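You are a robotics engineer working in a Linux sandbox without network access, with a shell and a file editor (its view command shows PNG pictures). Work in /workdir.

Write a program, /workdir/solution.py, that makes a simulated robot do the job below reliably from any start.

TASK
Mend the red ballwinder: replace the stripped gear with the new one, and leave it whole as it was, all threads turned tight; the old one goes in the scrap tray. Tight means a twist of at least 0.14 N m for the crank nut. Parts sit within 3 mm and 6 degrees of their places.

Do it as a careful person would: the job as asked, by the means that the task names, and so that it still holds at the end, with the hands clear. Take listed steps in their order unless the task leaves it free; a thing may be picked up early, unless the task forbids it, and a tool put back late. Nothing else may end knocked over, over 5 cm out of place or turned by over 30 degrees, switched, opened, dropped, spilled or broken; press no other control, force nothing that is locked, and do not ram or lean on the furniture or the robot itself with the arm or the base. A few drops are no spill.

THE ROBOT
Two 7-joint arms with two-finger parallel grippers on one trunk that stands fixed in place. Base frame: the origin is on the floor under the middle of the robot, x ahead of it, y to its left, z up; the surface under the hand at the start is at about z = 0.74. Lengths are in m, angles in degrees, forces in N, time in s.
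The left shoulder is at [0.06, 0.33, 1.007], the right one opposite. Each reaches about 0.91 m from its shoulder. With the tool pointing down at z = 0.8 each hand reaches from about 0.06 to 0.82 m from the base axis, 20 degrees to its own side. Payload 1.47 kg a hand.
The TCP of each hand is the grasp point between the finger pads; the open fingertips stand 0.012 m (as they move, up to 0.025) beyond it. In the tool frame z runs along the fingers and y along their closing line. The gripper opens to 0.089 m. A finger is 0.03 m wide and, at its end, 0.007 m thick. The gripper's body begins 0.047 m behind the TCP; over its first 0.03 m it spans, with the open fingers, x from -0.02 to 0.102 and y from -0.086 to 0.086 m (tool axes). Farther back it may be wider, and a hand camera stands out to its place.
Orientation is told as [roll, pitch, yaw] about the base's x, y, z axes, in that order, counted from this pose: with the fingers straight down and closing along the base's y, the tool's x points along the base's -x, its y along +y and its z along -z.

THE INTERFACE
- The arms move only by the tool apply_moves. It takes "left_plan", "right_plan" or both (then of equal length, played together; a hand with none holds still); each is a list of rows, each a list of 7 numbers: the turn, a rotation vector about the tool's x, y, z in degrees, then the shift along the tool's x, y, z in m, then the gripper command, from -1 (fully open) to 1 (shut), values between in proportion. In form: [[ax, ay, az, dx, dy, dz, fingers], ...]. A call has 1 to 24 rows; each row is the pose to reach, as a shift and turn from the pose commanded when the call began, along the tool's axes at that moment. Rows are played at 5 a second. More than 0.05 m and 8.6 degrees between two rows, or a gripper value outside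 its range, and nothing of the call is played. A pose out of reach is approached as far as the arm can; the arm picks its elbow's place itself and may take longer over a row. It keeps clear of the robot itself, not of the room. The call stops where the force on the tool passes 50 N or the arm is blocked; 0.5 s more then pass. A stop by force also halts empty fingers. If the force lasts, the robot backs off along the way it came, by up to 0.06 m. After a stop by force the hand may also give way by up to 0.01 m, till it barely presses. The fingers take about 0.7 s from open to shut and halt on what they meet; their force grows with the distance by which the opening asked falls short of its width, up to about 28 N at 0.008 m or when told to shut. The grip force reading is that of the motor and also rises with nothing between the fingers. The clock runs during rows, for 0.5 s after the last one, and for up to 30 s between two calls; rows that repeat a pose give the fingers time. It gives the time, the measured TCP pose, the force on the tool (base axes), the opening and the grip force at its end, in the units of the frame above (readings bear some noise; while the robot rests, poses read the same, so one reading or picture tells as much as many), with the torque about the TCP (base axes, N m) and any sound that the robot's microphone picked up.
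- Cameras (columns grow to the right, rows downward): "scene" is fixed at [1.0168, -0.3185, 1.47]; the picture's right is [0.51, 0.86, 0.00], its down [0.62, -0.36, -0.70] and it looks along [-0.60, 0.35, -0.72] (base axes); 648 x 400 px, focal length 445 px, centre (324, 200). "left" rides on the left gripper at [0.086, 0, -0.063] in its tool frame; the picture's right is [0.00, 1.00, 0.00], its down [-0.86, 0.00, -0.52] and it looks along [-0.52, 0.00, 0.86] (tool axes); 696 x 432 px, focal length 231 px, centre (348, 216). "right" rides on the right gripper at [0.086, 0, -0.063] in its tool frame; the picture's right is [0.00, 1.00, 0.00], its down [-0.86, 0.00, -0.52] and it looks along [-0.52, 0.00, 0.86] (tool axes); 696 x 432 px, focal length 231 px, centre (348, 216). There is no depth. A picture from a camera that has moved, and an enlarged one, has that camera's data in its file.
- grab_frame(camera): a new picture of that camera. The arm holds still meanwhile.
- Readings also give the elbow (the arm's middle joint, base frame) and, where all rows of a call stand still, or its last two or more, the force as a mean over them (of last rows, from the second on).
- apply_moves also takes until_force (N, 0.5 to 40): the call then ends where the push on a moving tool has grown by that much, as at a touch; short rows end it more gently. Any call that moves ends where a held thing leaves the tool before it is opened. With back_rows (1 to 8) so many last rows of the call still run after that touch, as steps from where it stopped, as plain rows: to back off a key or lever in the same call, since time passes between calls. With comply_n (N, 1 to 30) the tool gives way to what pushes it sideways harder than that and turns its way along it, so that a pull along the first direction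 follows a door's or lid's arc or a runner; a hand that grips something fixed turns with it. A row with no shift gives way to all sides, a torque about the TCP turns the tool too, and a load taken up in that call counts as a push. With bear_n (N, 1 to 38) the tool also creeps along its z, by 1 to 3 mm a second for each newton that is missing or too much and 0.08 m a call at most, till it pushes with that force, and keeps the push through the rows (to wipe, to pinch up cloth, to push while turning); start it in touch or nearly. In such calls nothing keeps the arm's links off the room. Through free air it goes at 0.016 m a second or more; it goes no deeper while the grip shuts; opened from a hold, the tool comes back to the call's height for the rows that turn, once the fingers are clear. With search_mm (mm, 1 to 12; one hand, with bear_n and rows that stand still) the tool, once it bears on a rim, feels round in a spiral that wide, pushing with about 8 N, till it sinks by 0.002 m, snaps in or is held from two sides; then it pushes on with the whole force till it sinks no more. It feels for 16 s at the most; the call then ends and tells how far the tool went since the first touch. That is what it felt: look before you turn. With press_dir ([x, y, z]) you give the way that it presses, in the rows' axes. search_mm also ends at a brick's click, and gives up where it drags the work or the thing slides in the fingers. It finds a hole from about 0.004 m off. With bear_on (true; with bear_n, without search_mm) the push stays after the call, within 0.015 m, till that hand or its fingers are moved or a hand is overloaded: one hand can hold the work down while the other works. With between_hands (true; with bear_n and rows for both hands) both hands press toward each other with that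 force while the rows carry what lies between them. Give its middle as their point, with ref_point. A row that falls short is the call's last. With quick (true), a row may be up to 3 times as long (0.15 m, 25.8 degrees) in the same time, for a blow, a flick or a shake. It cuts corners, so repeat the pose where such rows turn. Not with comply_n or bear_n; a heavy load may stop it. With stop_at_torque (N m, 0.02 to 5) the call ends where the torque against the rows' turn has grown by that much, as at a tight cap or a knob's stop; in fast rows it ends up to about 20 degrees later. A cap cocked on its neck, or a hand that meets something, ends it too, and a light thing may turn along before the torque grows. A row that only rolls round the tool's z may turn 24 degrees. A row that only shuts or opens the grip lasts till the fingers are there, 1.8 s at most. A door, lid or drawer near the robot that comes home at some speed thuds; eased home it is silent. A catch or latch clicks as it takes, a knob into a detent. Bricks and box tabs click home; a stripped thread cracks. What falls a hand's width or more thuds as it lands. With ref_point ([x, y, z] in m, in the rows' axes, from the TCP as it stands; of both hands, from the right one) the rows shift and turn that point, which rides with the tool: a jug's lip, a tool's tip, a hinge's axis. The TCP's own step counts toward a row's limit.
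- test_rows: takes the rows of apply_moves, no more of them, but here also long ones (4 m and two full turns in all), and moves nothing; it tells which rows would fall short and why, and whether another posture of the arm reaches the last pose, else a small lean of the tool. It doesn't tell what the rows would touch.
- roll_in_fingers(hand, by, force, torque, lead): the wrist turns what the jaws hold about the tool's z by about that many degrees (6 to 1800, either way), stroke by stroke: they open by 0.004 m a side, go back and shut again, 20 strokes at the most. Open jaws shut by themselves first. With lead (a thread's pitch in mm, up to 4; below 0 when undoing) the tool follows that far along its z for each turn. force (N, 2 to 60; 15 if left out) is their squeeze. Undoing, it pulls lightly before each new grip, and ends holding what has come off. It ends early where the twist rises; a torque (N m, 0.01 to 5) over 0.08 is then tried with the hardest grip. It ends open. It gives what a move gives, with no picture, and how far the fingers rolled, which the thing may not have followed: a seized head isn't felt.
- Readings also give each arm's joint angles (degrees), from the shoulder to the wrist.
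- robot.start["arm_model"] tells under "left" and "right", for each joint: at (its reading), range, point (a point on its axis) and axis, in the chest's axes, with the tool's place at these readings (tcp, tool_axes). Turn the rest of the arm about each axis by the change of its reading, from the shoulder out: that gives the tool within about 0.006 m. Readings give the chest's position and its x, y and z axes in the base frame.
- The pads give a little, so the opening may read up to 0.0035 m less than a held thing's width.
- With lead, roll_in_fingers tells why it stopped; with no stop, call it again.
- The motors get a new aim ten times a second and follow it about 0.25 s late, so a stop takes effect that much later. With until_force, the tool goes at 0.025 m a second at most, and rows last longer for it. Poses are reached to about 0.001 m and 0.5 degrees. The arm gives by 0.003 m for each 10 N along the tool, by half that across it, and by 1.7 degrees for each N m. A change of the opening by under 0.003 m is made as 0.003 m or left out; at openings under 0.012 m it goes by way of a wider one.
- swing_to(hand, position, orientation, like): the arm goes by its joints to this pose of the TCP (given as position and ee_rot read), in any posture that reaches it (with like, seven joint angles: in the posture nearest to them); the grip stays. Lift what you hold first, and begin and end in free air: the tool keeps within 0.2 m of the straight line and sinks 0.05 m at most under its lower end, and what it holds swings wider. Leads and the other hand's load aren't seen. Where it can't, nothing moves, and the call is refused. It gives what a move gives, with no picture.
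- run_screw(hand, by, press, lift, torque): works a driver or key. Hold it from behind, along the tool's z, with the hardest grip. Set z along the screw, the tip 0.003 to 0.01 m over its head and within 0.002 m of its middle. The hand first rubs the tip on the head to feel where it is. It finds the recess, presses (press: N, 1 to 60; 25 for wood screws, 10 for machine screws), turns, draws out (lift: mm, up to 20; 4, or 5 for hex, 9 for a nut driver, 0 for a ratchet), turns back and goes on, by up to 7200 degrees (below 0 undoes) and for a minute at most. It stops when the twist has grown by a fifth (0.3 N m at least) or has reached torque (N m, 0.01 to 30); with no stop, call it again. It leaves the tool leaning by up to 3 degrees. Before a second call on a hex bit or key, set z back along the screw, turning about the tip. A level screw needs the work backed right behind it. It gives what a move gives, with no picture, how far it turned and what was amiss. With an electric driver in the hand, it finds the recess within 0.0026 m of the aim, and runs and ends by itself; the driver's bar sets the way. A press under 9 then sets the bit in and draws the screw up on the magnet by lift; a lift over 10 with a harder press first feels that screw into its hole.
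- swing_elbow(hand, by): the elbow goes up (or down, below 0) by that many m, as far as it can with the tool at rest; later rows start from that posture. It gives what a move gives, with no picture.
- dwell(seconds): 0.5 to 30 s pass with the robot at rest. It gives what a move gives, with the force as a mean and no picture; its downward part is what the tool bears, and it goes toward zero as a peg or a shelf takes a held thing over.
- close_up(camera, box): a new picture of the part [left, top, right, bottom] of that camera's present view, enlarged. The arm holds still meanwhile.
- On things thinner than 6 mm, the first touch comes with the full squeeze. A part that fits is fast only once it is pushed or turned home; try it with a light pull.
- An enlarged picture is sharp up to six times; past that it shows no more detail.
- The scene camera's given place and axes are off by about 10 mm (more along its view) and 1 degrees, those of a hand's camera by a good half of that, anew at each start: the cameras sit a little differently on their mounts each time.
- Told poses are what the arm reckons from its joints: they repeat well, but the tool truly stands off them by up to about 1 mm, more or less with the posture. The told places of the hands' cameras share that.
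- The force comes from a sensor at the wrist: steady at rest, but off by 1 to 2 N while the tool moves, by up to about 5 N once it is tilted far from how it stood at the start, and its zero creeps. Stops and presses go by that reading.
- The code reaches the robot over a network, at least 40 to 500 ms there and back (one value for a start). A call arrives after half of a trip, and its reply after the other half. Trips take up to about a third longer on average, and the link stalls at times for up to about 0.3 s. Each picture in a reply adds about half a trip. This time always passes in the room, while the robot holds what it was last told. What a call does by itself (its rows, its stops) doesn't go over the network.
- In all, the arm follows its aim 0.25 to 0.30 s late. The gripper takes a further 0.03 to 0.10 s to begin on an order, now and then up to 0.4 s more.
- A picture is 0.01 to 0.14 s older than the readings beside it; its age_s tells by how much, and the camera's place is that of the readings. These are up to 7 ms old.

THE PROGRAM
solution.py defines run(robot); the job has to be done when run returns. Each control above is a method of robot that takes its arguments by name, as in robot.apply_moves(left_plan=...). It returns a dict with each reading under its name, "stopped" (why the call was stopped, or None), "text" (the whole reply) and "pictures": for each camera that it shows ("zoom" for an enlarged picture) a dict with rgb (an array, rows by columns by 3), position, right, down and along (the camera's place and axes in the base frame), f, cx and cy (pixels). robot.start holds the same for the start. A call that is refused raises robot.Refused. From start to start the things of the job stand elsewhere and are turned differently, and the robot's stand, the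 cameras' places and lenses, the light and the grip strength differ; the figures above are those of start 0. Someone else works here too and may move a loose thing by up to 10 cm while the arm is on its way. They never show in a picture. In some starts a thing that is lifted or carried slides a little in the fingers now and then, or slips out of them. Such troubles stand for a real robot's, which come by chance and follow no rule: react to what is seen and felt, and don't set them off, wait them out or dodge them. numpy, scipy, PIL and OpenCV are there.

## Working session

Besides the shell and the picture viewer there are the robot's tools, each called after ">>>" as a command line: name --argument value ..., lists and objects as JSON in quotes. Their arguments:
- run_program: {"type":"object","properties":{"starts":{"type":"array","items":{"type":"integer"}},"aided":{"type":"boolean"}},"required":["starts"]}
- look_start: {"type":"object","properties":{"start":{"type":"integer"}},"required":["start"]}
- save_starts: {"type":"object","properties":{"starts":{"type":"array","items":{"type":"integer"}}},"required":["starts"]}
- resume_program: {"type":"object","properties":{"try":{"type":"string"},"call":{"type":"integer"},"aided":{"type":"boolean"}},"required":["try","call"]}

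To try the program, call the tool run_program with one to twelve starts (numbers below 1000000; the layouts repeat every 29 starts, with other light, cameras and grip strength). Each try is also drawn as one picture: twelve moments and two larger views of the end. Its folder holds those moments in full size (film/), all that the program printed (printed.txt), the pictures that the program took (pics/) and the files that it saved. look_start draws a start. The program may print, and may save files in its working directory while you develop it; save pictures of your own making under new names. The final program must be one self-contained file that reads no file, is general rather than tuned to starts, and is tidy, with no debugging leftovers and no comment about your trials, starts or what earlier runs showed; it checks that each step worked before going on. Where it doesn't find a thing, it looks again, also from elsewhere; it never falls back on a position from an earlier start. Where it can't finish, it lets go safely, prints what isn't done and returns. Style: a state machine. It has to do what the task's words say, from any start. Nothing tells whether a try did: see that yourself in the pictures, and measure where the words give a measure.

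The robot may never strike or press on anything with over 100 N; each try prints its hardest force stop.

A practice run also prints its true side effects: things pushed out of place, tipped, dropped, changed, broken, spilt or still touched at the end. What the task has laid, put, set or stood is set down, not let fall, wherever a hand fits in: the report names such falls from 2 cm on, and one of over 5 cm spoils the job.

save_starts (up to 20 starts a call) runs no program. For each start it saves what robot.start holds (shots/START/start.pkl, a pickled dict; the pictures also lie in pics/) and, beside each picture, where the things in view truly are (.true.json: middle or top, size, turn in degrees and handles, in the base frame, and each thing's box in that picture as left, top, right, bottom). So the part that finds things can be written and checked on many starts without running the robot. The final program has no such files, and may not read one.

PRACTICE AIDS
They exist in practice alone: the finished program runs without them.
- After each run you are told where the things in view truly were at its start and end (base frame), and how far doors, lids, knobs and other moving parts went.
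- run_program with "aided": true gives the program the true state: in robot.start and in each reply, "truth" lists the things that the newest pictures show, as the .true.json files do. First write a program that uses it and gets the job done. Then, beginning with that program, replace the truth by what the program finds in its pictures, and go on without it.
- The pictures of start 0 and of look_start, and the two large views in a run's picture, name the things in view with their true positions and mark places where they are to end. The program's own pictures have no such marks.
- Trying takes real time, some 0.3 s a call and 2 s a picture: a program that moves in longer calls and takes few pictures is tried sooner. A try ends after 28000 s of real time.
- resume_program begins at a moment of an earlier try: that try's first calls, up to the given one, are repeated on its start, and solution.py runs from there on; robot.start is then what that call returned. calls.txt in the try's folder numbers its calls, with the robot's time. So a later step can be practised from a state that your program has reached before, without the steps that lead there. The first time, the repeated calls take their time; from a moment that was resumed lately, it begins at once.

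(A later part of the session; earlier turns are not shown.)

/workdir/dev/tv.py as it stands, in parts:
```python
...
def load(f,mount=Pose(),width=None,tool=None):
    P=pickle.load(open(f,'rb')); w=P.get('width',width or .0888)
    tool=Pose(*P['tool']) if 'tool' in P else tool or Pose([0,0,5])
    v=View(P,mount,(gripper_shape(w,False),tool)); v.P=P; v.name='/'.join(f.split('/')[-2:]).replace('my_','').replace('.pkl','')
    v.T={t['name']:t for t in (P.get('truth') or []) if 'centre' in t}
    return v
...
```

View /tmp/m.png

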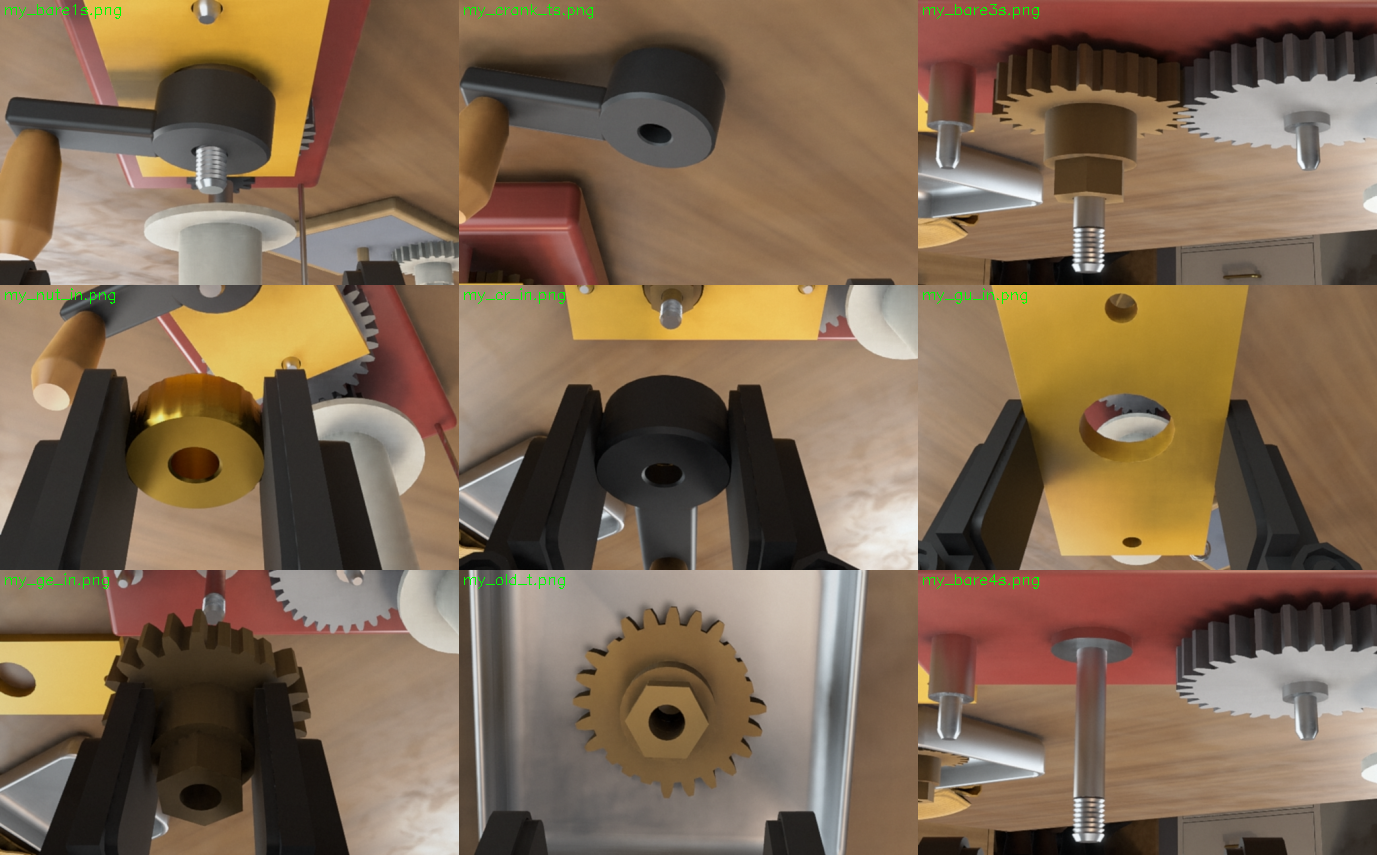

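```bash
cd /workdir && cat dev/e3.py; cut -c1-330 runs/006_start0/printed.txt | head -50; echo ------; cat runs/006_start0/calls.txt | cut -c1-200 | tail -20; echo -----; cut -c1-300 runs/008_start0/printed.txt | tail -42; tail -22 runs/008_start0/calls.txt | cut -c1-200
```

```text
def run(robot):
    b=Bot(robot)
    T=truth(robot.start)
    nut=np.array(T['crank nut']['centre']); yaw=T['crank nut']['yaw']
    b.move('left',[0.35,0.35,1.05])
    h='right'
    R=ori(yaw-90)
    b.move(h,[nut[0],nut[1],0.88],R,w=0.036)
    b.move(h,[nut[0],nut[1],0.8075+tip(0.026)],R,step=0.01); b.show(h,'at')
    snap(b,h,nut,'n0',0.03)
    for i in range(10):
        r=b.call('roll_in_fingers',hand=h,by=-240,force=25,lead=-1.5,torque=0.5); b.show(h,'roll'); print(extra(r)); 
        if i==0: print(r['text'],r.keys())
        r2=robot.grab_frame(camera=h); tr(r2,'crank nut','ballwinder base','ballwinder crank')
        snap(b,h,nut,f'n{i+1}',0.03)
        if r[h+'_gripper_width']<0.028: break
at t 5.8 p [0.5471, -0.0816, 0.8332] r [0.2, 0.0, -35.1] F [0.1, 0.1, 0.0] T [0.0, 0.02, 0.01] w 0.036 gf 0.1 q [159.1, -37.6, -124.4, 106.9, -37.5, 55.7, -93.3] stop None
roll t 27.1 p [0.547, -0.0816, 0.8341] r [0.3, -0.1, 25.1] F [0.3, -0.2, -0.3] T [0.04, 0.04, 0.0] w 0.0392 gf 0.1 q [147.9, -57.4, -103.4, 104.5, -59.8, 70.8, -141.8] stop None
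fingers rolled: -240.0 | strokes: 2
time_s: 27.1
left_position: [0.3501, 0.3496, 1.0499]
left_ee_rot: [0.0, 0.0, 0.1]
left_wrist_force: [0.4, 0.2, -0.1]
left_mean force: [0.38, 0.19, -0.16]
left_wrist_torque: [-0.04, 0.06, 0.0]
left_gripper_width: 0.0888
left_grasp_force: 0.0
left_joint angles: [36.5, -43.9, -27.8, 135.1, -19.0, 85.5, -162.8]
left_elbow: [-0.062, 0.4509, 1.2499]
right_position: [0.547, -0.0816, 0.8341]
right_ee_rot: [0.3, -0.1, 25.1]
right_wrist_force: [0.3, -0.2, -0.3]
right_mean force: [0.19, -0.08, -0.23]
right_wrist_torque: [0.04, 0.04, 0.0]
right_gripper_width: 0.0392
right_grasp_force: 0.1
right_joint angles: [147.9, -57.4, -103.4, 104.5, -59.8, 70.8, -141.8]
right_elbow: [0.3019, -0.4211, 1.1551]
chest position: [0.0002, -0.0, 1.0069]
chest axes: [[1.0, 0.0, 0.0], [0.0, 1.0, 0.0], [0.0, 0.0, 1.0]]
fingers rolled: -240.0
strokes: 2 dict_keys(['stopped', 'text', 'time_s', 'left_position', 'left_ee_rot', 'left_wrist_force', 'left_mean force', 'left_wrist_torque', 'left_gripper_width', 'left_grasp_force', 'left_joint angles', 'left_elbow', 'right_position', 'right_ee_rot', 'right_wrist_force', 'right_mean force', 'right_wrist_torque', 'right_grippe
       crank nut [0.547, -0.082, 0.811] -80.0 0 [0.803, 0.818]
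       ballwinder base [0.572, -0.045, 0.798] 55.0 0 [0.74, 0.856]
       ballwinder crank [0.562, -0.093, 0.81] 55.0 3 [0.784, 0.837]
roll t 60.1 p [0.5468, -0.0817, 0.8348] r [-0.2, 0.4, -94.7] F [0.6, -0.1, -0.2] T [0.02, 0.08, 0.0] w 0.0384 gf 0.1 q [150.5, -49.7, -110.0, 105.2, -51.8, 64.8, -25.9] stop None
fingers rolled: -240.0 | strokes: 3
       crank nut [0.547, -0.082, 0.812] 160.0 0 [0.804, 0.819]
       ballwinder base [0.572, -0.045, 0.798] 55.0 0 [0.74, 0.856]
       ballwinder crank [0.563, -0.093, 0.81] 55.0 5 [0.783, 0.837]
roll t 84.5 p [0.5468, -0.0818, 0.8353] r [-0.1, 0.6, -34.9] F [0.7, 0.3, -0.2] T [-0.04, 0.12, -0.01] w 0.0384 gf 0.0 q [147.7, -58.9, -102.1, 103.8, -60.7, 72.7, -81.6] stop None
fingers rolled: -240.0 | strokes: 3
       crank nut [0.547, -0.082, 0.813] 40.0 0 [0.805, 0.82]
       ballwinder base [0.572, -0.045, 0.798] 55.0 0 [0.74, 0.856]
       ballwinder crank [0.563, -0.093, 0.81] 55.0 5 [0.783, 0.837]
roll t 105.3 p [0.5472, -0.0816, 0.8363] r [0.0, 0.4, 25.1] F [0.3, 0.1, -0.1] T [-0.02, 0.05, 0.0] w 0.0384 gf 0.0 q [146.8, -66.0, -96.6, 103.0, -67.3, 79.1, -139.0] stop None
fingers rolled: -240.0 | strokes: 2
       crank nut [0.547, -0.082, 0.813] -80.0 0 [0.806, 0.821]
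       ballwinder base [0.572, -0.045, 0.798] 55.0 0 [0.74, 0.856]
       ballwinder crank [0.563, -0.093, 0.81] 55.0 5 [0.782, 0.837]
roll t 137.9 p [0.5468, -0.081, 0.8376] r [-0.5, -0.3, -94.9] F [0.4, 0.0, -0.5] T [0.0, 0.06, -0.01] w 0.0384 gf 0.0 q [149.8, -53.1, -106.8, 104.0, -55.1, 68.8, -24.0] stop None
fingers rolled: -240.0 | strokes: 3
       crank nut [0.547, -0.082, 0.814] 160.0 0 [0.807, 0.822]
       ballwinder base [0.572, -0.045, 0.798] 55.0 0 [0.74, 0.856]
       ballwinder crank [0.563, -0.093, 0.81] 55.0 5 [0.782, 0.837]
roll t 162.2 p [0.547, -0.0816, 0.8384] r [-0.9, 0.3, -34.4] F [0.9, 0.1, -0.2] T [-0.02, 0.13, 0.0] w 0.0384 gf 0.0 q [148.1, -60.2, -100.8, 102.8, -61.8, 75.2, -81.6] stop None
------
26 162.2 s roll_in_fingers
27 162.4 s grab_frame
28 162.6 s grab_frame
29 162.9 s close_up
30 183.0 s roll_in_fingers
31 183.2 s grab_frame
32 183.4 s grab_frame
33 183.7 s close_up
34 215.8 s roll_in_fingers
35 216.0 s grab_frame
36 216.2 s grab_frame
37 216.5 s close_up
38 240.2 s roll_in_fingers
39 240.3 s grab_frame
40 240.6 s grab_frame
41 240.9 s close_up
42 258.9 s roll_in_fingers
43 259.1 s grab_frame
44 259.4 s grab_frame
45 259.6 s close_up
-----
       ballwinder crank [0.562, -0.092, 0.842] 55.0 0 [0.818, 0.867]
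roll t 466.2 p [0.5459, -0.0824, 0.8597] r [0.4, -0.3, 144.4] F [0.6, 0.0, 0.5] T [0.01, 0.1, 0.0] w 0.038 gf 0.1 q [151.2, -44.8, -110.8, 104.3, -46.1, 65.8, 92.2] stop None
    fingers rolled: 720.0 | strokes: 5
       crank nut [0.546, -0.083, 0.841] -140.0 0 [0.834, 0.849]
       ballwinder base [0.572, -0.045, 0.798] 55.0 0 [0.74, 0.856]
       ballwinder crank [0.552, -0.1, 0.842] 17.0 0 [0.818, 0.867]
roll t 515.1 p [0.5464, -0.0831, 0.8597] r [0.6, -0.8, 144.3] F [0.7, 0.3, 0.3] T [-0.03, 0.1, 0.0] w 0.038 gf 0.1 q [151.5, -44.4, -111.5, 104.0, -45.1, 65.6, 91.5] stop None
    fingers rolled: 720.0 | strokes: 5
       crank nut [0.548, -0.085, 0.841] -141.0 0 [0.834, 0.849]
       ballwinder base [0.572, -0.045, 0.798] 55.0 0 [0.74, 0.856]
       ballwinder crank [0.551, -0.099, 0.842] 14.0 0 [0.818, 0.867]
roll t 564.0 p [0.5461, -0.0834, 0.8599] r [0.8, -0.9, 143.0] F [0.7, 0.1, 0.2] T [0.01, 0.1, 0.0] w 0.038 gf 0.2 q [151.6, -44.3, -111.7, 103.9, -44.7, 65.7, 92.6] stop None
    fingers rolled: 720.0 | strokes: 5
       crank nut [0.547, -0.084, 0.841] -142.0 0 [0.834, 0.849]
       ballwinder base [0.572, -0.045, 0.798] 55.0 0 [0.74, 0.856]
       ballwinder crank [0.552, -0.1, 0.842] 16.0 0 [0.818, 0.867]
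roll t 612.9 p [0.5458, -0.0838, 0.8599] r [1.1, -1.0, 142.4] F [0.3, 0.3, 0.9] T [-0.02, 0.04, 0.0] w 0.038 gf 0.0 q [151.8, -44.5, -111.7, 103.5, -44.6, 66.3, 93.1] stop None
    fingers rolled: 720.0 | strokes: 5
       crank nut [0.547, -0.085, 0.841] -142.0 0 [0.834, 0.849]
       ballwinder base [0.572, -0.045, 0.798] 55.0 0 [0.74, 0.856]
       ballwinder crank [0.553, -0.1, 0.842] 17.0 0 [0.818, 0.867]
roll t 662.2 p [0.5456, -0.0846, 0.8612] r [1.2, -1.2, 141.8] F [0.5, 0.2, 0.5] T [0.0, 0.07, -0.01] w 0.0384 gf 0.0 q [151.8, -44.3, -111.7, 103.4, -44.2, 66.5, 93.4] stop None
    fingers rolled: 720.0 | strokes: 5
       crank nut [0.546, -0.085, 0.841] -142.0 0 [0.834, 0.849]
       ballwinder base [0.572, -0.045, 0.798] 55.0 0 [0.74, 0.856]
       ballwinder crank [0.553, -0.1, 0.842] 17.0 0 [0.818, 0.867]
roll t 711.8 p [0.5453, -0.0833, 0.8617] r [1.4, -1.9, 141.6] F [0.4, 0.0, 0.4] T [0.02, 0.04, 0.0] w 0.0384 gf 0.1 q [152.2, -44.2, -112.3, 102.9, -43.0, 66.6, 92.8] stop None
    fingers rolled: 720.0 | strokes: 5
       crank nut [0.545, -0.084, 0.841] -142.0 0 [0.834, 0.849]
       ballwinder base [0.572, -0.045, 0.798] 55.0 0 [0.74, 0.856]
       ballwinder crank [0.553, -0.1, 0.842] 17.0 0 [0.818, 0.867]
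roll t 760.8 p [0.5465, -0.0829, 0.8626] r [1.3, -2.2, 141.8] F [0.1, 0.3, 0.2] T [-0.02, 0.01, 0.0] w 0.0384 gf 0.0 q [152.1, -44.8, -111.8, 102.4, -43.3, 67.1, 92.6] stop None
    fingers rolled: 720.0 | strokes: 5
       crank nut [0.545, -0.083, 0.841] -143.0 0 [0.834, 0.849]
       ballwinder base [0.572, -0.045, 0.798] 55.0 0 [0.74, 0.856]
       ballwinder crank [0.553, -0.1, 0.842] 16.0 0 [0.818, 0.867]
roll t 809.7 p [0.5465, -0.0831, 0.865] r [1.3, -2.7, 141.3] F [0.5, -0.1, 0.1] T [0.03, 0.08, 0.0] w 0.0384 gf 0.1 q [151.8, -44.9, -111.5, 102.1, -42.8, 67.5, 92.6] stop None
    fingers rolled: 720.0 | strokes: 5
       crank nut [0.545, -0.082, 0.841] -143.0 0 [0.834, 0.849]
       ballwinder base [0.572, -0.045, 0.798] 55.0 0 [0.74, 0.856]
       ballwinder crank [0.552, -0.1, 0.842] 16.0 0 [0.818, 0.867]
end t 813.9 p [0.5061, -0.1382, 0.8854] r [-0.1, -29.7, 54.9] F [0.1, -0.3, -0.3] T [0.02, 0.06, 0.0] w 0.0252 gf 27.9 q [105.9, -23.9, -89.5, 143.5, -16.9, 14.3, 152.3] stop None
186 424.9 s grab_frame
187 425.1 s close_up
188 466.2 s roll_in_fingers
189 466.4 s grab_frame
190 515.1 s roll_in_fingers
191 515.3 s grab_frame
192 564.0 s roll_in_fingers
193 564.2 s grab_frame
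194 612.9 s roll_in_fingers
195 613.1 s grab_frame
196 662.2 s roll_in_fingers
197 662.4 s grab_frame
198 711.8 s roll_in_fingers
199 712.0 s grab_frame
200 760.8 s roll_in_fingers
201 760.9 s grab_frame
202 809.7 s roll_in_fingers
203 809.8 s grab_frame
204 810.8 s apply_moves
205 813.9 s apply_moves
206 814.1 s grab_frame
207 814.3 s close_up
```

```bash
cd /workdir && cut -c1-260 runs/006_start0/printed.txt | tail -12; echo ------; cut -c1-260 runs/009_start0/printed.txt | tail -52; echo; cat dev/lib1.py | head -70
```

```text
       ballwinder base [0.572, -0.045, 0.798] 55.0 0 [0.74, 0.856]
       ballwinder crank [0.563, -0.093, 0.81] 55.0 6 [0.782, 0.838]
roll t 240.2 p [0.5467, -0.0811, 0.8407] r [-1.2, 0.1, -34.0] F [0.6, -0.1, 0.3] T [0.01, 0.09, 0.0] w 0.0384 gf 0.0 q [148.2, -60.8, -100.1, 102.5, -62.4, 76.4, -81.6] stop None
fingers rolled: -240.0 | strokes: 3
       crank nut [0.547, -0.082, 0.818] 41.0 0 [0.81, 0.825]
       ballwinder base [0.572, -0.045, 0.798] 55.0 0 [0.74, 0.856]
       ballwinder crank [0.563, -0.093, 0.81] 55.0 6 [0.782, 0.838]
roll t 258.9 p [0.547, -0.0816, 0.8462] r [-0.6, 1.0, 26.0] F [0.4, 0.3, -0.1] T [-0.04, 0.06, 0.0] w 0.0252 gf 27.3 q [147.4, -66.3, -95.0, 101.8, -67.4, 81.9, -139.7] stop it has come off its thread and is still held
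fingers rolled: -240.0 | strokes: 2 | stopped: it has come off its thread and is still held
       crank nut [0.547, -0.082, 0.823] -79.0 3 [0.815, 0.832]
       ballwinder base [0.572, -0.045, 0.798] 55.0 0 [0.74, 0.856]
       ballwinder crank [0.563, -0.093, 0.81] 55.0 6 [0.782, 0.838]
------
down t 434.3 p [0.5521, -0.0741, 0.8379] r [-0.1, 0.1, 55.0] F [0.6, 0.3, 1.1] T [0.01, 0.11, 0.0] w 0.0 gf 21.1 q [148.7, -85.1, -82.6, 100.4, -83.9, 96.4, -165.2] stop stopped in row 7 (right hand): the force on the tool changed by as much as was asked; the 
    stopped in row 7 (right hand): the force on the tool changed by as much as was asked; the commanded pose now lies on the row's line, as far along as the tool got
       gear guard [0.55, -0.22, 0.744] 55.0 0 [0.74, 0.748]
       ballwinder base [0.572, -0.045, 0.798] 55.0 0 [0.74, 0.856]
up t 437.8 p [0.5517, -0.0741, 0.8898] r [-0.2, 0.1, 55.0] F [0.5, 0.2, 0.4] T [-0.01, 0.08, 0.0] w 0.066 gf 0.1 q [149.6, -80.5, -78.9, 97.7, -79.1, 99.7, -165.8] stop None
    
       gear guard [0.55, -0.22, 0.744] 55.0 0 [0.74, 0.748]
at t 443.2 p [0.4239, -0.1337, 0.7679] r [-0.1, 7.2, -35.4] F [0.8, 0.0, 0.4] T [-0.01, 0.12, 0.01] w 0.046 gf 0.1 q [125.4, -87.0, -90.6, 130.7, -81.5, 85.1, -69.1] stop None
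    
       ballwinder crank [0.438, -0.145, 0.764] 55.0 13 [0.731, 0.796]
grip t 445.1 p [0.4234, -0.1334, 0.7679] r [-0.2, 6.9, -35.1] F [0.5, 0.2, 0.5] T [-0.02, 0.07, 0.01] w 0.032 gf 27.5 q [125.6, -86.9, -90.6, 130.7, -81.5, 85.1, -69.2] stop None
    
       ballwinder crank [0.438, -0.145, 0.764] 55.0 13 [0.731, 0.796]
lift t 446.9 p [0.423, -0.1318, 0.8907] r [-0.2, 6.9, -35.1] F [0.4, 0.1, 0.2] T [0.0, 0.07, 0.0] w 0.032 gf 27.6 q [126.9, -80.9, -74.1, 126.2, -66.6, 94.9, -68.9] stop None
    
       ballwinder crank [0.438, -0.143, 0.886] 54.0 13 [0.854, 0.918]
over t 449.7 p [0.5451, -0.0803, 0.8411] r [0.3, -5.9, -35.0] F [0.3, 0.5, 0.4] T [-0.06, 0.07, -0.02] w 0.032 gf 27.3 q [146.4, -75.9, -87.8, 106.0, -81.6, 89.7, -72.6] stop None
    
       ballwinder crank [0.56, -0.092, 0.841] 56.0 7 [0.814, 0.868]
down t 453.4 p [0.5454, -0.0809, 0.8183] r [0.3, -5.9, -35.0] F [0.5, -0.1, 0.8] T [-0.01, 0.1, -0.02] w 0.032 gf 27.3 q [146.4, -77.8, -89.7, 106.7, -83.9, 88.3, -72.0] stop stopped in row 11 (right hand): the force on the tool changed by as much as was asked
    stopped in row 11 (right hand): the force on the tool changed by as much as was asked; the commanded pose now lies on the row's line, as far along as the tool got
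       ballwinder crank [0.56, -0.093, 0.818] 56.0 7 [0.791, 0.845]
       new gear [0.608, -0.112, 0.756] -149.0 123 [0.723, 0.79]
up t 456.9 p [0.5463, -0.0814, 0.8898] r [0.0, -0.3, -34.9] F [0.2, 0.0, 0.3] T [0.02, 0.05, -0.01] w 0.0456 gf 0.1 q [146.8, -75.1, -82.6, 100.2, -74.2, 94.5, -76.6] stop None
    
       ballwinder crank [0.563, -0.093, 0.814] 56.0 11 [0.783, 0.845]
grip t 462.8 p [0.45, -0.2506, 0.7693] r [-0.2, 0.1, -35.1] F [0.5, 0.3, 0.5] T [-0.03, 0.09, 0.0] w 0.0252 gf 28.5 q [107.6, -86.6, -89.4, 136.6, -87.1, 88.1, -80.8] stop None
    
       crank nut [0.45, -0.251, 0.748] -140.0 0 [0.74, 0.755]
over t 467.4 p [0.5459, -0.082, 0.8493] r [0.2, 0.1, -34.6] F [0.4, 0.4, -0.1] T [-0.06, 0.06, -0.02] w 0.0252 gf 28.6 q [145.9, -77.4, -86.4, 102.7, -76.8, 90.4, -76.4] stop None
    
       crank nut [0.546, -0.081, 0.828] -140.0 0 [0.82, 0.835]
down t 469.7 p [0.5463, -0.0818, 0.8394] r [0.1, 0.1, -35.1] F [0.8, 0.1, 0.6] T [-0.05, 0.15, -0.02] w 0.0252 gf 28.0 q [146.0, -77.8, -87.5, 102.9, -77.5, 89.5, -75.8] stop stopped in row 7 (right hand): the force on the tool changed by as much as was asked;
    stopped in row 7 (right hand): the force on the tool changed by as much as was asked; the commanded pose now lies on the row's line, as far along as the tool got
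       crank nut [0.547, -0.082, 0.818] -140.0 0 [0.81, 0.825]
       ballwinder crank [0.563, -0.093, 0.787] 56.0 8 [0.757, 0.816]
roll t 511.2 p [0.5464, -0.0818, 0.8368] r [0.3, 0.7, 144.6] F [0.4, 0.3, 0.5] T [-0.03, 0.06, -0.01] w 0.0384 gf 0.0 q [151.6, -47.8, -111.4, 105.4, -50.8, 64.3, 94.8] stop None
    fingers rolled: 720.0 | strokes: 5
       crank nut [0.547, -0.082, 0.815] -141.0 0 [0.808, 0.823]
       ballwinder base [0.572, -0.045, 0.798] 55.0 0 [0.74, 0.856]
       ballwinder crank [0.563, -0.093, 0.786] 57.0 8 [0.757, 0.816]
roll t 560.6 p [0.5466, -0.0814, 0.8336] r [1.0, 0.7, 144.7] F [0.3, 0.4, 0.5] T [-0.04, 0.04, 0.0] w 0.0384 gf 0.0 q [152.9, -47.5, -112.8, 104.7, -50.2, 64.5, 94.4] stop None
    fingers rolled: 720.0 | strokes: 5
       crank nut [0.546, -0.082, 0.813] -141.0 0 [0.805, 0.82]
       ballwinder base [0.572, -0.045, 0.798] 55.0 0 [0.74, 0.856]
       ballwinder crank [0.563, -0.093, 0.786] 57.0 8 [0.757, 0.816]
roll t 618.8 p [0.5465, -0.0816, 0.83] r [1.3, -0.3, -156.5] F [0.5, 0.0, 0.5] T [0.02, 0.07, 0.0] w 0.0384 gf 0.0 q [149.8, -55.2, -105.9, 104.3, -58.6, 70.1, 39.6] stop the twist at the wrist rose to the torque asked for
    fingers rolled: 678.0 | strokes: 6 | stopped: the twist at the wrist rose to the torque asked for
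       crank nut [0.547, -0.082, 0.81] -141.0 0 [0.803, 0.818]
       ballwinder base [0.572, -0.045, 0.798] 55.0 0 [0.74, 0.856]
       ballwinder crank [0.563, -0.093, 0.786] 57.0 8 [0.757, 0.816]
end t 624.8 p [0.5068, -0.1382, 0.8849] r [0.3, -30.0, 54.7] F [0.4, 0.3, -0.1] T [-0.03, 0.1, -0.01] w 0.0 gf 20.7 q [106.3, -24.5, -90.1, 143.4, -16.8, 14.2, 152.0] stop None

import pickle, time
import cv2
import numpy as np
from scipy.spatial.transform import Rotation
DOWN=np.diag([-1.,1,-1])
def turn(v): return Rotation.from_rotvec(np.asarray(v,float),degrees=True).as_matrix()
def rotvec(R): return Rotation.from_matrix(R).as_rotvec(degrees=True)
def wrap(a,period=360.): return (a+period/2)%period-period/2
def axes(yaw,lean=(0,0,0)): return turn(lean)@turn([0,0,yaw])@DOWN
def split(R):
    up=-R[:,2]; c=np.cross([0,0,1.],up); s=np.linalg.norm(c)
    lean=c/s*np.degrees(np.arctan2(s,up[2])) if s>1e-9 else np.zeros(3)
    F=turn(-lean)@R@DOWN
    return np.degrees(np.arctan2(F[1,0],F[0,0])),lean
def tip(w): return 0.0253-(0.0485-np.sqrt(0.0485**2-((w-0.023)/2)**2))
class Link:
    def __init__(s,robot): s.robot=robot; s.now=robot.start
    def call(s,name,**k):
        r=getattr(s.robot,name)(**k)
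        if 'left_position' in r: s.now=r
        return r
class Arm:
    def __init__(s,link,side):
        s.link=link; s.side=side; s.sign=1 if side=='left' else -1
        s.shoulder=np.array([0.06,0.33*s.sign,1.007]); s.grip=-1.; s.sync()
    def read(s,k): return s.link.now[s.side+'_'+k]
    @property
    def p(s): return np.array(s.read('position'))
    @property
    def R(s): return Rotation.from_euler('xyz',s.read('ee_rot'),degrees=True).as_matrix()@DOWN
    def sync(s): s.aim=(s.p,s.R)
    def azimuth(s,p): return np.degrees(np.arctan2(p[1]-s.shoulder[1],p[0]-s.shoulder[0]))
    def joints(s,p,yaw):
        r=np.hypot(*(p-s.shoulder)[:2])-0.076; z=p[2]+0.2468-s.shoulder[2]
        a,b=0.2977,0.3512; d=min(np.hypot(r,z),a+b-1e-4)
        e=np.degrees(np.arctan2(r,z)-np.arccos((a*a+d*d-b*b)/(2*a*d)))
        q2=e-10.16; q4=180-np.degrees(np.arccos((a*a+b*b-d*d)/(2*a*b)))+10.16+12.77
        az=s.azimuth(p)
        return [-s.sign*az,q2,0,q4,0,180-q2-q4,s.sign*((yaw-az)%360-180)]
    def swing(s,p,yaw):
        p=np.array(p,float)
        r=s.link.call('swing_to',hand=s.side,position=p.tolist(),orientation=[0,0,float(wrap(yaw))],like=[float(q) for q in s.joints(p,yaw)])
        s.sync(); return r
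    def move(s,p=None,R=None,width=None,step=0.045,hold=0,**k):
        p0,R0=s.aim
        p=p0 if p is None else np.array(p,float); R=R0 if R is None else R
        if width is not None: s.grip=float(np.clip(1-2*width/0.0888,-1,1))
        y0,l0=split(R0); y1,l1=split(R)
        now=180+s.sign*s.read('joint angles')[6]
        want=(y1-s.azimuth(p))%360+s.azimuth(p)-now-s.azimuth(p0)
        dy=wrap(y1-y0)
        if abs(dy)>12: dy=want+wrap(y1-y0-want)
        n=int(max(1,np.ceil(np.linalg.norm(p-p0)/step),np.ceil((abs(dy)+np.linalg.norm(l1-l0))/8.2)))
        poses=[(p0+(p-p0)*i/n,axes(y0+dy*i/n,l0+(l1-l0)*i/n)) for i in range(1,n+1)]
        poses+=[poses[-1]]*hold
        while poses:
            part,poses=poses[:20],poses[20:]
            p0,R0=s.aim
            rows=[[*map(float,rotvec(R0.T@Ri)),*map(float,R0.T@(pi-p0)),s.grip] for pi,Ri in part]
            r=s.link.call('apply_moves',**{s.side+'_plan':rows},**k)
            s.aim=part[-1]
            if r['stopped'] or np.linalg.norm(s.p-s.aim[0])>0.004: s.sync(); return r
        return r
    def settle(s,p,R,n=3,tol=0.0003,log=False):
        for i in range(n):
            e=p-s.p; a=rotvec(R@s.R.T)
            if log: print('   err',(e*1000).round(1),a.round(2))
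            if np.linalg.norm(e)<tol and np.linalg.norm(a)<0.25: break
            s.sync(); s.move(p,R)
    def show(s,tag=''):
```

```bash
cd /workdir && for s in 6 3; do cut -c1-200 runs/010_start$s/printed.txt | grep -v err | grep -v '^$' | head -24; done; python3 - <<'E'
import pickle
d=pickle.load(open('/workdir/shots/0/start.pkl','rb'))
for j in d['arm_model']['right']['joints'] if 'joints' in d['arm_model']['right'] else [d['arm_model']['right']]: print(j)
print(d.keys())
E
```

```text
swing t 1.7 p [0.52, 0.2002, 1.0197] r [-0.1, 0.2, -0.2] F [0.4, -0.4, -0.3] T [0.06, 0.06, 0.0] w 0.0887 q [18.7, 0.1, -3.0, 108.1, 0.2, 71.9, -164.6] stop None
[np.float64(15.757681925330303), np.float64(-0.028207872047367744), 0, np.float64(108.28125373972821), 0, np.float64(71.74695413231916), np.float64(-164.2423180746697)]
swing t 3.5 p [0.5204, -0.2004, 1.0202] r [0.1, 0.1, 0.0] F [-0.8, 0.0, 0.2] T [0.01, -0.12, 0.02] w 0.0887 q [20.9, 0.1, -5.2, 108.0, 0.1, 71.9, -164.4] stop None
[np.float64(15.721611110861508), np.float64(0.02622701607468869), 0, np.float64(108.13670317225969), 0, np.float64(71.83706981166561), np.float64(-164.2783888891385)]
real 5.091696500778198
real 6.818652868270874
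park t 6.0 p [0.4487, 0.4499, 1.0807] r [0.0, -0.3, 57.4] F [0.1, -0.4, -0.4] T [0.06, 0.02, 0.01] w 0.0887 q [-1.7, -14.5, -13.2, 113.1, -3.6, 80.9, -136.6] stop None
park t 8.1 p [0.4489, -0.4499, 1.0803] r [0.0, 0.0, -57.2] F [-0.2, 0.2, 0.0] T [-0.03, -0.01, 0.01] w 0.0887 q [-0.9, -14.4, -14.0, 112.9, -3.5, 81.1, -136.7] stop None
cal t 10.7 p [0.6638, 0.0923, 0.9619] r [0.0, -0.2, 18.9] F [0.4, -0.3, 1.1] T [0.04, 0.05, 0.01] w 0.0887 q [18.2, 37.9, 5.3, 64.6, -3.5, 77.5, -137.9] stop None
cal t 12.0 p [0.7103, 0.0752, 0.9021] r [-0.1, -0.1, 18.9] F [0.1, -0.5, 0.6] T [0.07, 0.01, 0.0] w 0.0887 q [19.2, 55.5, 5.2, 44.3, -4.4, 80.2, -138.2] stop None
cal t 15.2 p [0.7105, 0.0753, 0.9015] r [-0.1, -0.1, 108.8] F [0.1, -0.1, -0.1] T [0.01, 0.01, 0.01] w 0.0887 q [24.2, 56.1, -6.9, 43.4, 5.6, 80.7, -51.7] stop None
cal t 18.2 p [0.7107, 0.0755, 0.9014] r [-0.1, 0.0, -160.9] F [-0.1, -0.2, 0.0] T [0.03, -0.01, 0.0] w 0.0887 q [30.4, 57.9, -23.0, 42.5, 19.4, 82.3, 34.0] stop None
cal t 21.2 p [0.7103, 0.0749, 0.9011] r [0.4, 0.0, -71.2] F [0.1, 0.0, -0.1] T [-0.01, 0.01, 0.0] w 0.0887 q [34.6, 58.8, -33.4, 43.9, 28.1, 82.6, 120.8] stop None
cal t 22.5 p [0.6725, 0.0894, 0.9411] r [0.5, 0.0, -71.5] F [0.1, -0.3, 0.3] T [0.03, 0.02, 0.01] w 0.0887 q [42.3, 45.2, -36.4, 63.0, 25.2, 78.7, 118.3] stop None
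real 37.88367056846619 ['stopped', 'text', '3.55 times; it has an f, cx and cy of its own', 'truth', 'pictures']
real 72.49852299690247
ng t 52.3 p [0.5185, 0.4154, 0.9296] r [-0.3, 0.0, 50.7] F [0.1, -0.1, 0.0] T [0.0, 0.02, 0.0] w 0.0887 q [12.9, 1.7, -23.7, 121.6, 1.1, 56.7, -140.8] stop None
ng t 53.5 p [0.568, 0.4256, 0.8797] r [-0.2, 0.0, 50.8] F [0.2, -0.1, 0.7] T [0.01, 0.02, 0.0] w 0.0887 q [14.7, 16.1, -27.2, 113.7, 9.5, 52.2, -146.5] stop None
ng t 57.3 p [0.5675, 0.4246, 0.8802] r [0.0, 0.0, 171.0] F [0.0, -0.2, 0.1] T [0.03, 0.0, 0.0] w 0.0887 q [29.5, 19.1, -43.3, 113.6, 16.2, 53.4, -31.0] stop None
ng t 61.1 p [0.5678, 0.4247, 0.8805] r [0.1, 0.0, -69.1] F [-0.3, -0.3, 0.0] T [0.04, -0.03, 0.0] w 0.0887 q [47.3, 29.8, -65.2, 112.4, 32.0, 58.3, 78.2] stop None
real 99.10547018051147
swing t 1.4 p [0.5206, 0.1999, 1.0204] r [0.1, 0.2, -0.2] F [0.2, 0.1, 0.1] T [-0.02, 0.01, 0.01] w 0.0888 q [20.2, 0.2, -4.4, 107.8, -0.1, 72.2, -164.3] stop None
[np.float64(15.772739528553622), np.float64(0.08572230636566758), 0, np.float64(108.03545130922238), 0, np.float64(71.87882638441197), np.float64(-164.22726047144639)]
swing t 3.1 p [0.5204, -0.2003, 1.0204] r [0.0, 0.3, 0.2] F [-0.1, 0.1, -0.3] T [-0.02, -0.03, 0.0] w 0.0888 q [21.2, 0.3, -5.5, 107.7, 0.1, 72.3, -164.6] stop None
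[np.float64(15.733141528799738), np.float64(0.027819868287023652), 0, np.float64(108.10209770822733), 0, np.float64(71.87008242348564), np.float64(-164.26685847120024)]
real 4.939240217208862
real 6.807497262954712
park t 6.5 p [0.4491, 0.4495, 1.0791] r [-0.2, 0.1, 57.2] F [-0.2, 0.0, 0.1] T [0.0, -0.03, 0.0] w 0.0888 q [-1.3, -14.4, -13.7, 113.1, -3.2, 80.8, -136.9] stop None
park t 8.7 p [0.4481, -0.4499, 1.0793] r [0.6, -0.1, -57.5] F [0.1, 0.2, -0.6] T [-0.04, 0.0, 0.0] w 0.0888 q [-1.6, -15.0, -13.6, 113.7, -3.1, 80.4, -136.8] stop None
cal t 11.9 p [0.515, 0.1071, 0.96] r [-0.4, -0.1, 14.1] F [-0.2, 0.0, 0.4] T [0.0, -0.03, 0.01] w 0.0888 q [19.3, 7.2, 7.1, 109.6, -0.7, 63.0, -139.3] stop None
cal t 13.9 p [0.56, 0.0844, 0.9005] r [-0.4, -0.1, 14.1] F [0.0, -0.1, 0.1] T [0.01, 0.0, 0.01] w 0.0888 q [19.7, 20.0, 7.2, 102.5, -2.7, 57.3, -138.0] stop None
cal t 17.8 p [0.5602, 0.0839, 0.8996] r [-0.3, 0.0, 103.8] F [0.2, 0.0, 0.0] T [0.0, 0.03, 0.01] w 0.0888 q [29.3, 20.1, -3.4, 102.3, 1.1, 57.4, -50.7] stop None
cal t 20.8 p [0.5605, 0.0835, 0.9] r [0.2, 0.2, -165.9] F [-0.1, 0.0, 0.3] T [0.0, -0.02, 0.0] w 0.0888 q [41.1, 20.9, -17.0, 102.2, 7.1, 57.7, 35.5] stop None
cal t 23.8 p [0.5605, 0.0836, 0.9005] r [0.2, 0.0, -76.1] F [0.0, 0.0, 0.3] T [0.01, 0.01, 0.0] w 0.0888 q [51.3, 22.6, -28.8, 101.9, 12.3, 58.5, 121.9] stop None
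cal t 25.2 p [0.5242, 0.1015, 0.9403] r [0.3, -0.1, -76.3] F [0.1, -0.2, 0.4] T [0.03, 0.01, 0.0] w 0.0888 q [54.6, 11.6, -30.4, 109.0, 6.6, 60.8, 125.3] stop None
real 40.818115234375 ['stopped', 'text', '3.69 times; it has an f, cx and cy of its own', 'truth', 'pictures']
real 72.18997168540955
ng t 56.1 p [0.5953, -0.3111, 0.9293] r [0.2, -0.2, -38.1] F [-0.2, 0.0, -0.3] T [0.01, -0.01, 0.0] w 0.0888 q [6.9, 14.2, -5.3, 105.5, 1.5, 60.1, -141.0] stop None
ng t 57.5 p [0.6462, -0.31, 0.88] r [0.1, -0.1, -38.2] F [-0.2, 0.1, -0.4] T [-0.02, -0.02, 0.0] w 0.0888 q [5.8, 26.9, -4.6, 95.6, 2.5, 57.4, -141.5] stop None
ng t 61.3 p [0.6464, -0.3099, 0.8803] r [0.0, 0.0, -158.3] F [0.0, 0.0, -0.2] T [-0.01, 0.01, 0.0] w 0.0888 q [21.9, 29.0, -24.1, 95.0, 13.3, 58.8, -28.2] stop None
ng t 65.1 p [0.6462, -0.3095, 0.8802] r [-0.3, 0.0, 81.8] F [-0.2, 0.0, 0.0] T [0.01, -0.04, 0.0] w 0.0888 q [37.6, 34.6, -44.5, 94.7, 26.9, 61.6, 83.4] stop None
real 99.9706199169159
{'at': [90.84, -36.17, -59.63, 118.44, -30.9, 83.0, -139.03], 'range': [[-175.0, 175.0], [-116.0, 118.0], [-175.0, 175.0], [-3.0, 181.0], [-175.0, 175.0], [-95.0, 178.0], [-175.0, 175.0]], 'point': [[0.06, -0.33, 0.0], [0.06, -0.33, 0.0], [0.0625, -0.5029, 0.2365], [0.1075, -0.4808, 0.2522], [0.3963, -0.2825, 0.2764], [0.3963, -0.2825, 0.2764], [0.4537, -0.2327, 0.1794]], 'axis': [[0.0, 0.0, 1.0], [-0.9999, -0.0147, 0.0], [0.0087, -0.5902, 0.8072], [-0.5158, 0.6889, 0.5092], [0.7491, 0.6511, -0.1221], [-0.6561, 0.7547, -0.0005], [0.0001, -0.0005, -1.0]], 'slides': [False, False, False, False, False, False, False], 'tcp': [0.4537, -0.2328, 0.0296], 'tool_axes': [[-1.0, -0.0005, -0.0001], [-0.0005, 1.0, -0.0005], [0.0001, -0.0005, -1.0]]}
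dict_keys(['stopped', 'text', 'time_s', 'left_position', 'left_ee_rot', 'left_wrist_force', 'left_wrist_torque', 'left_gripper_width', 'left_grasp_force', 'left_joint angles', 'left_elbow', 'right_position', 'right_ee_rot', 'right_wrist_force', 'right_wrist_torque', 'right_gripper_width', 'right_grasp_force', 'right_joint angles', 'right_elbow', 'chest position', 'chest axes', 'pictures', 'arm_model'])
```

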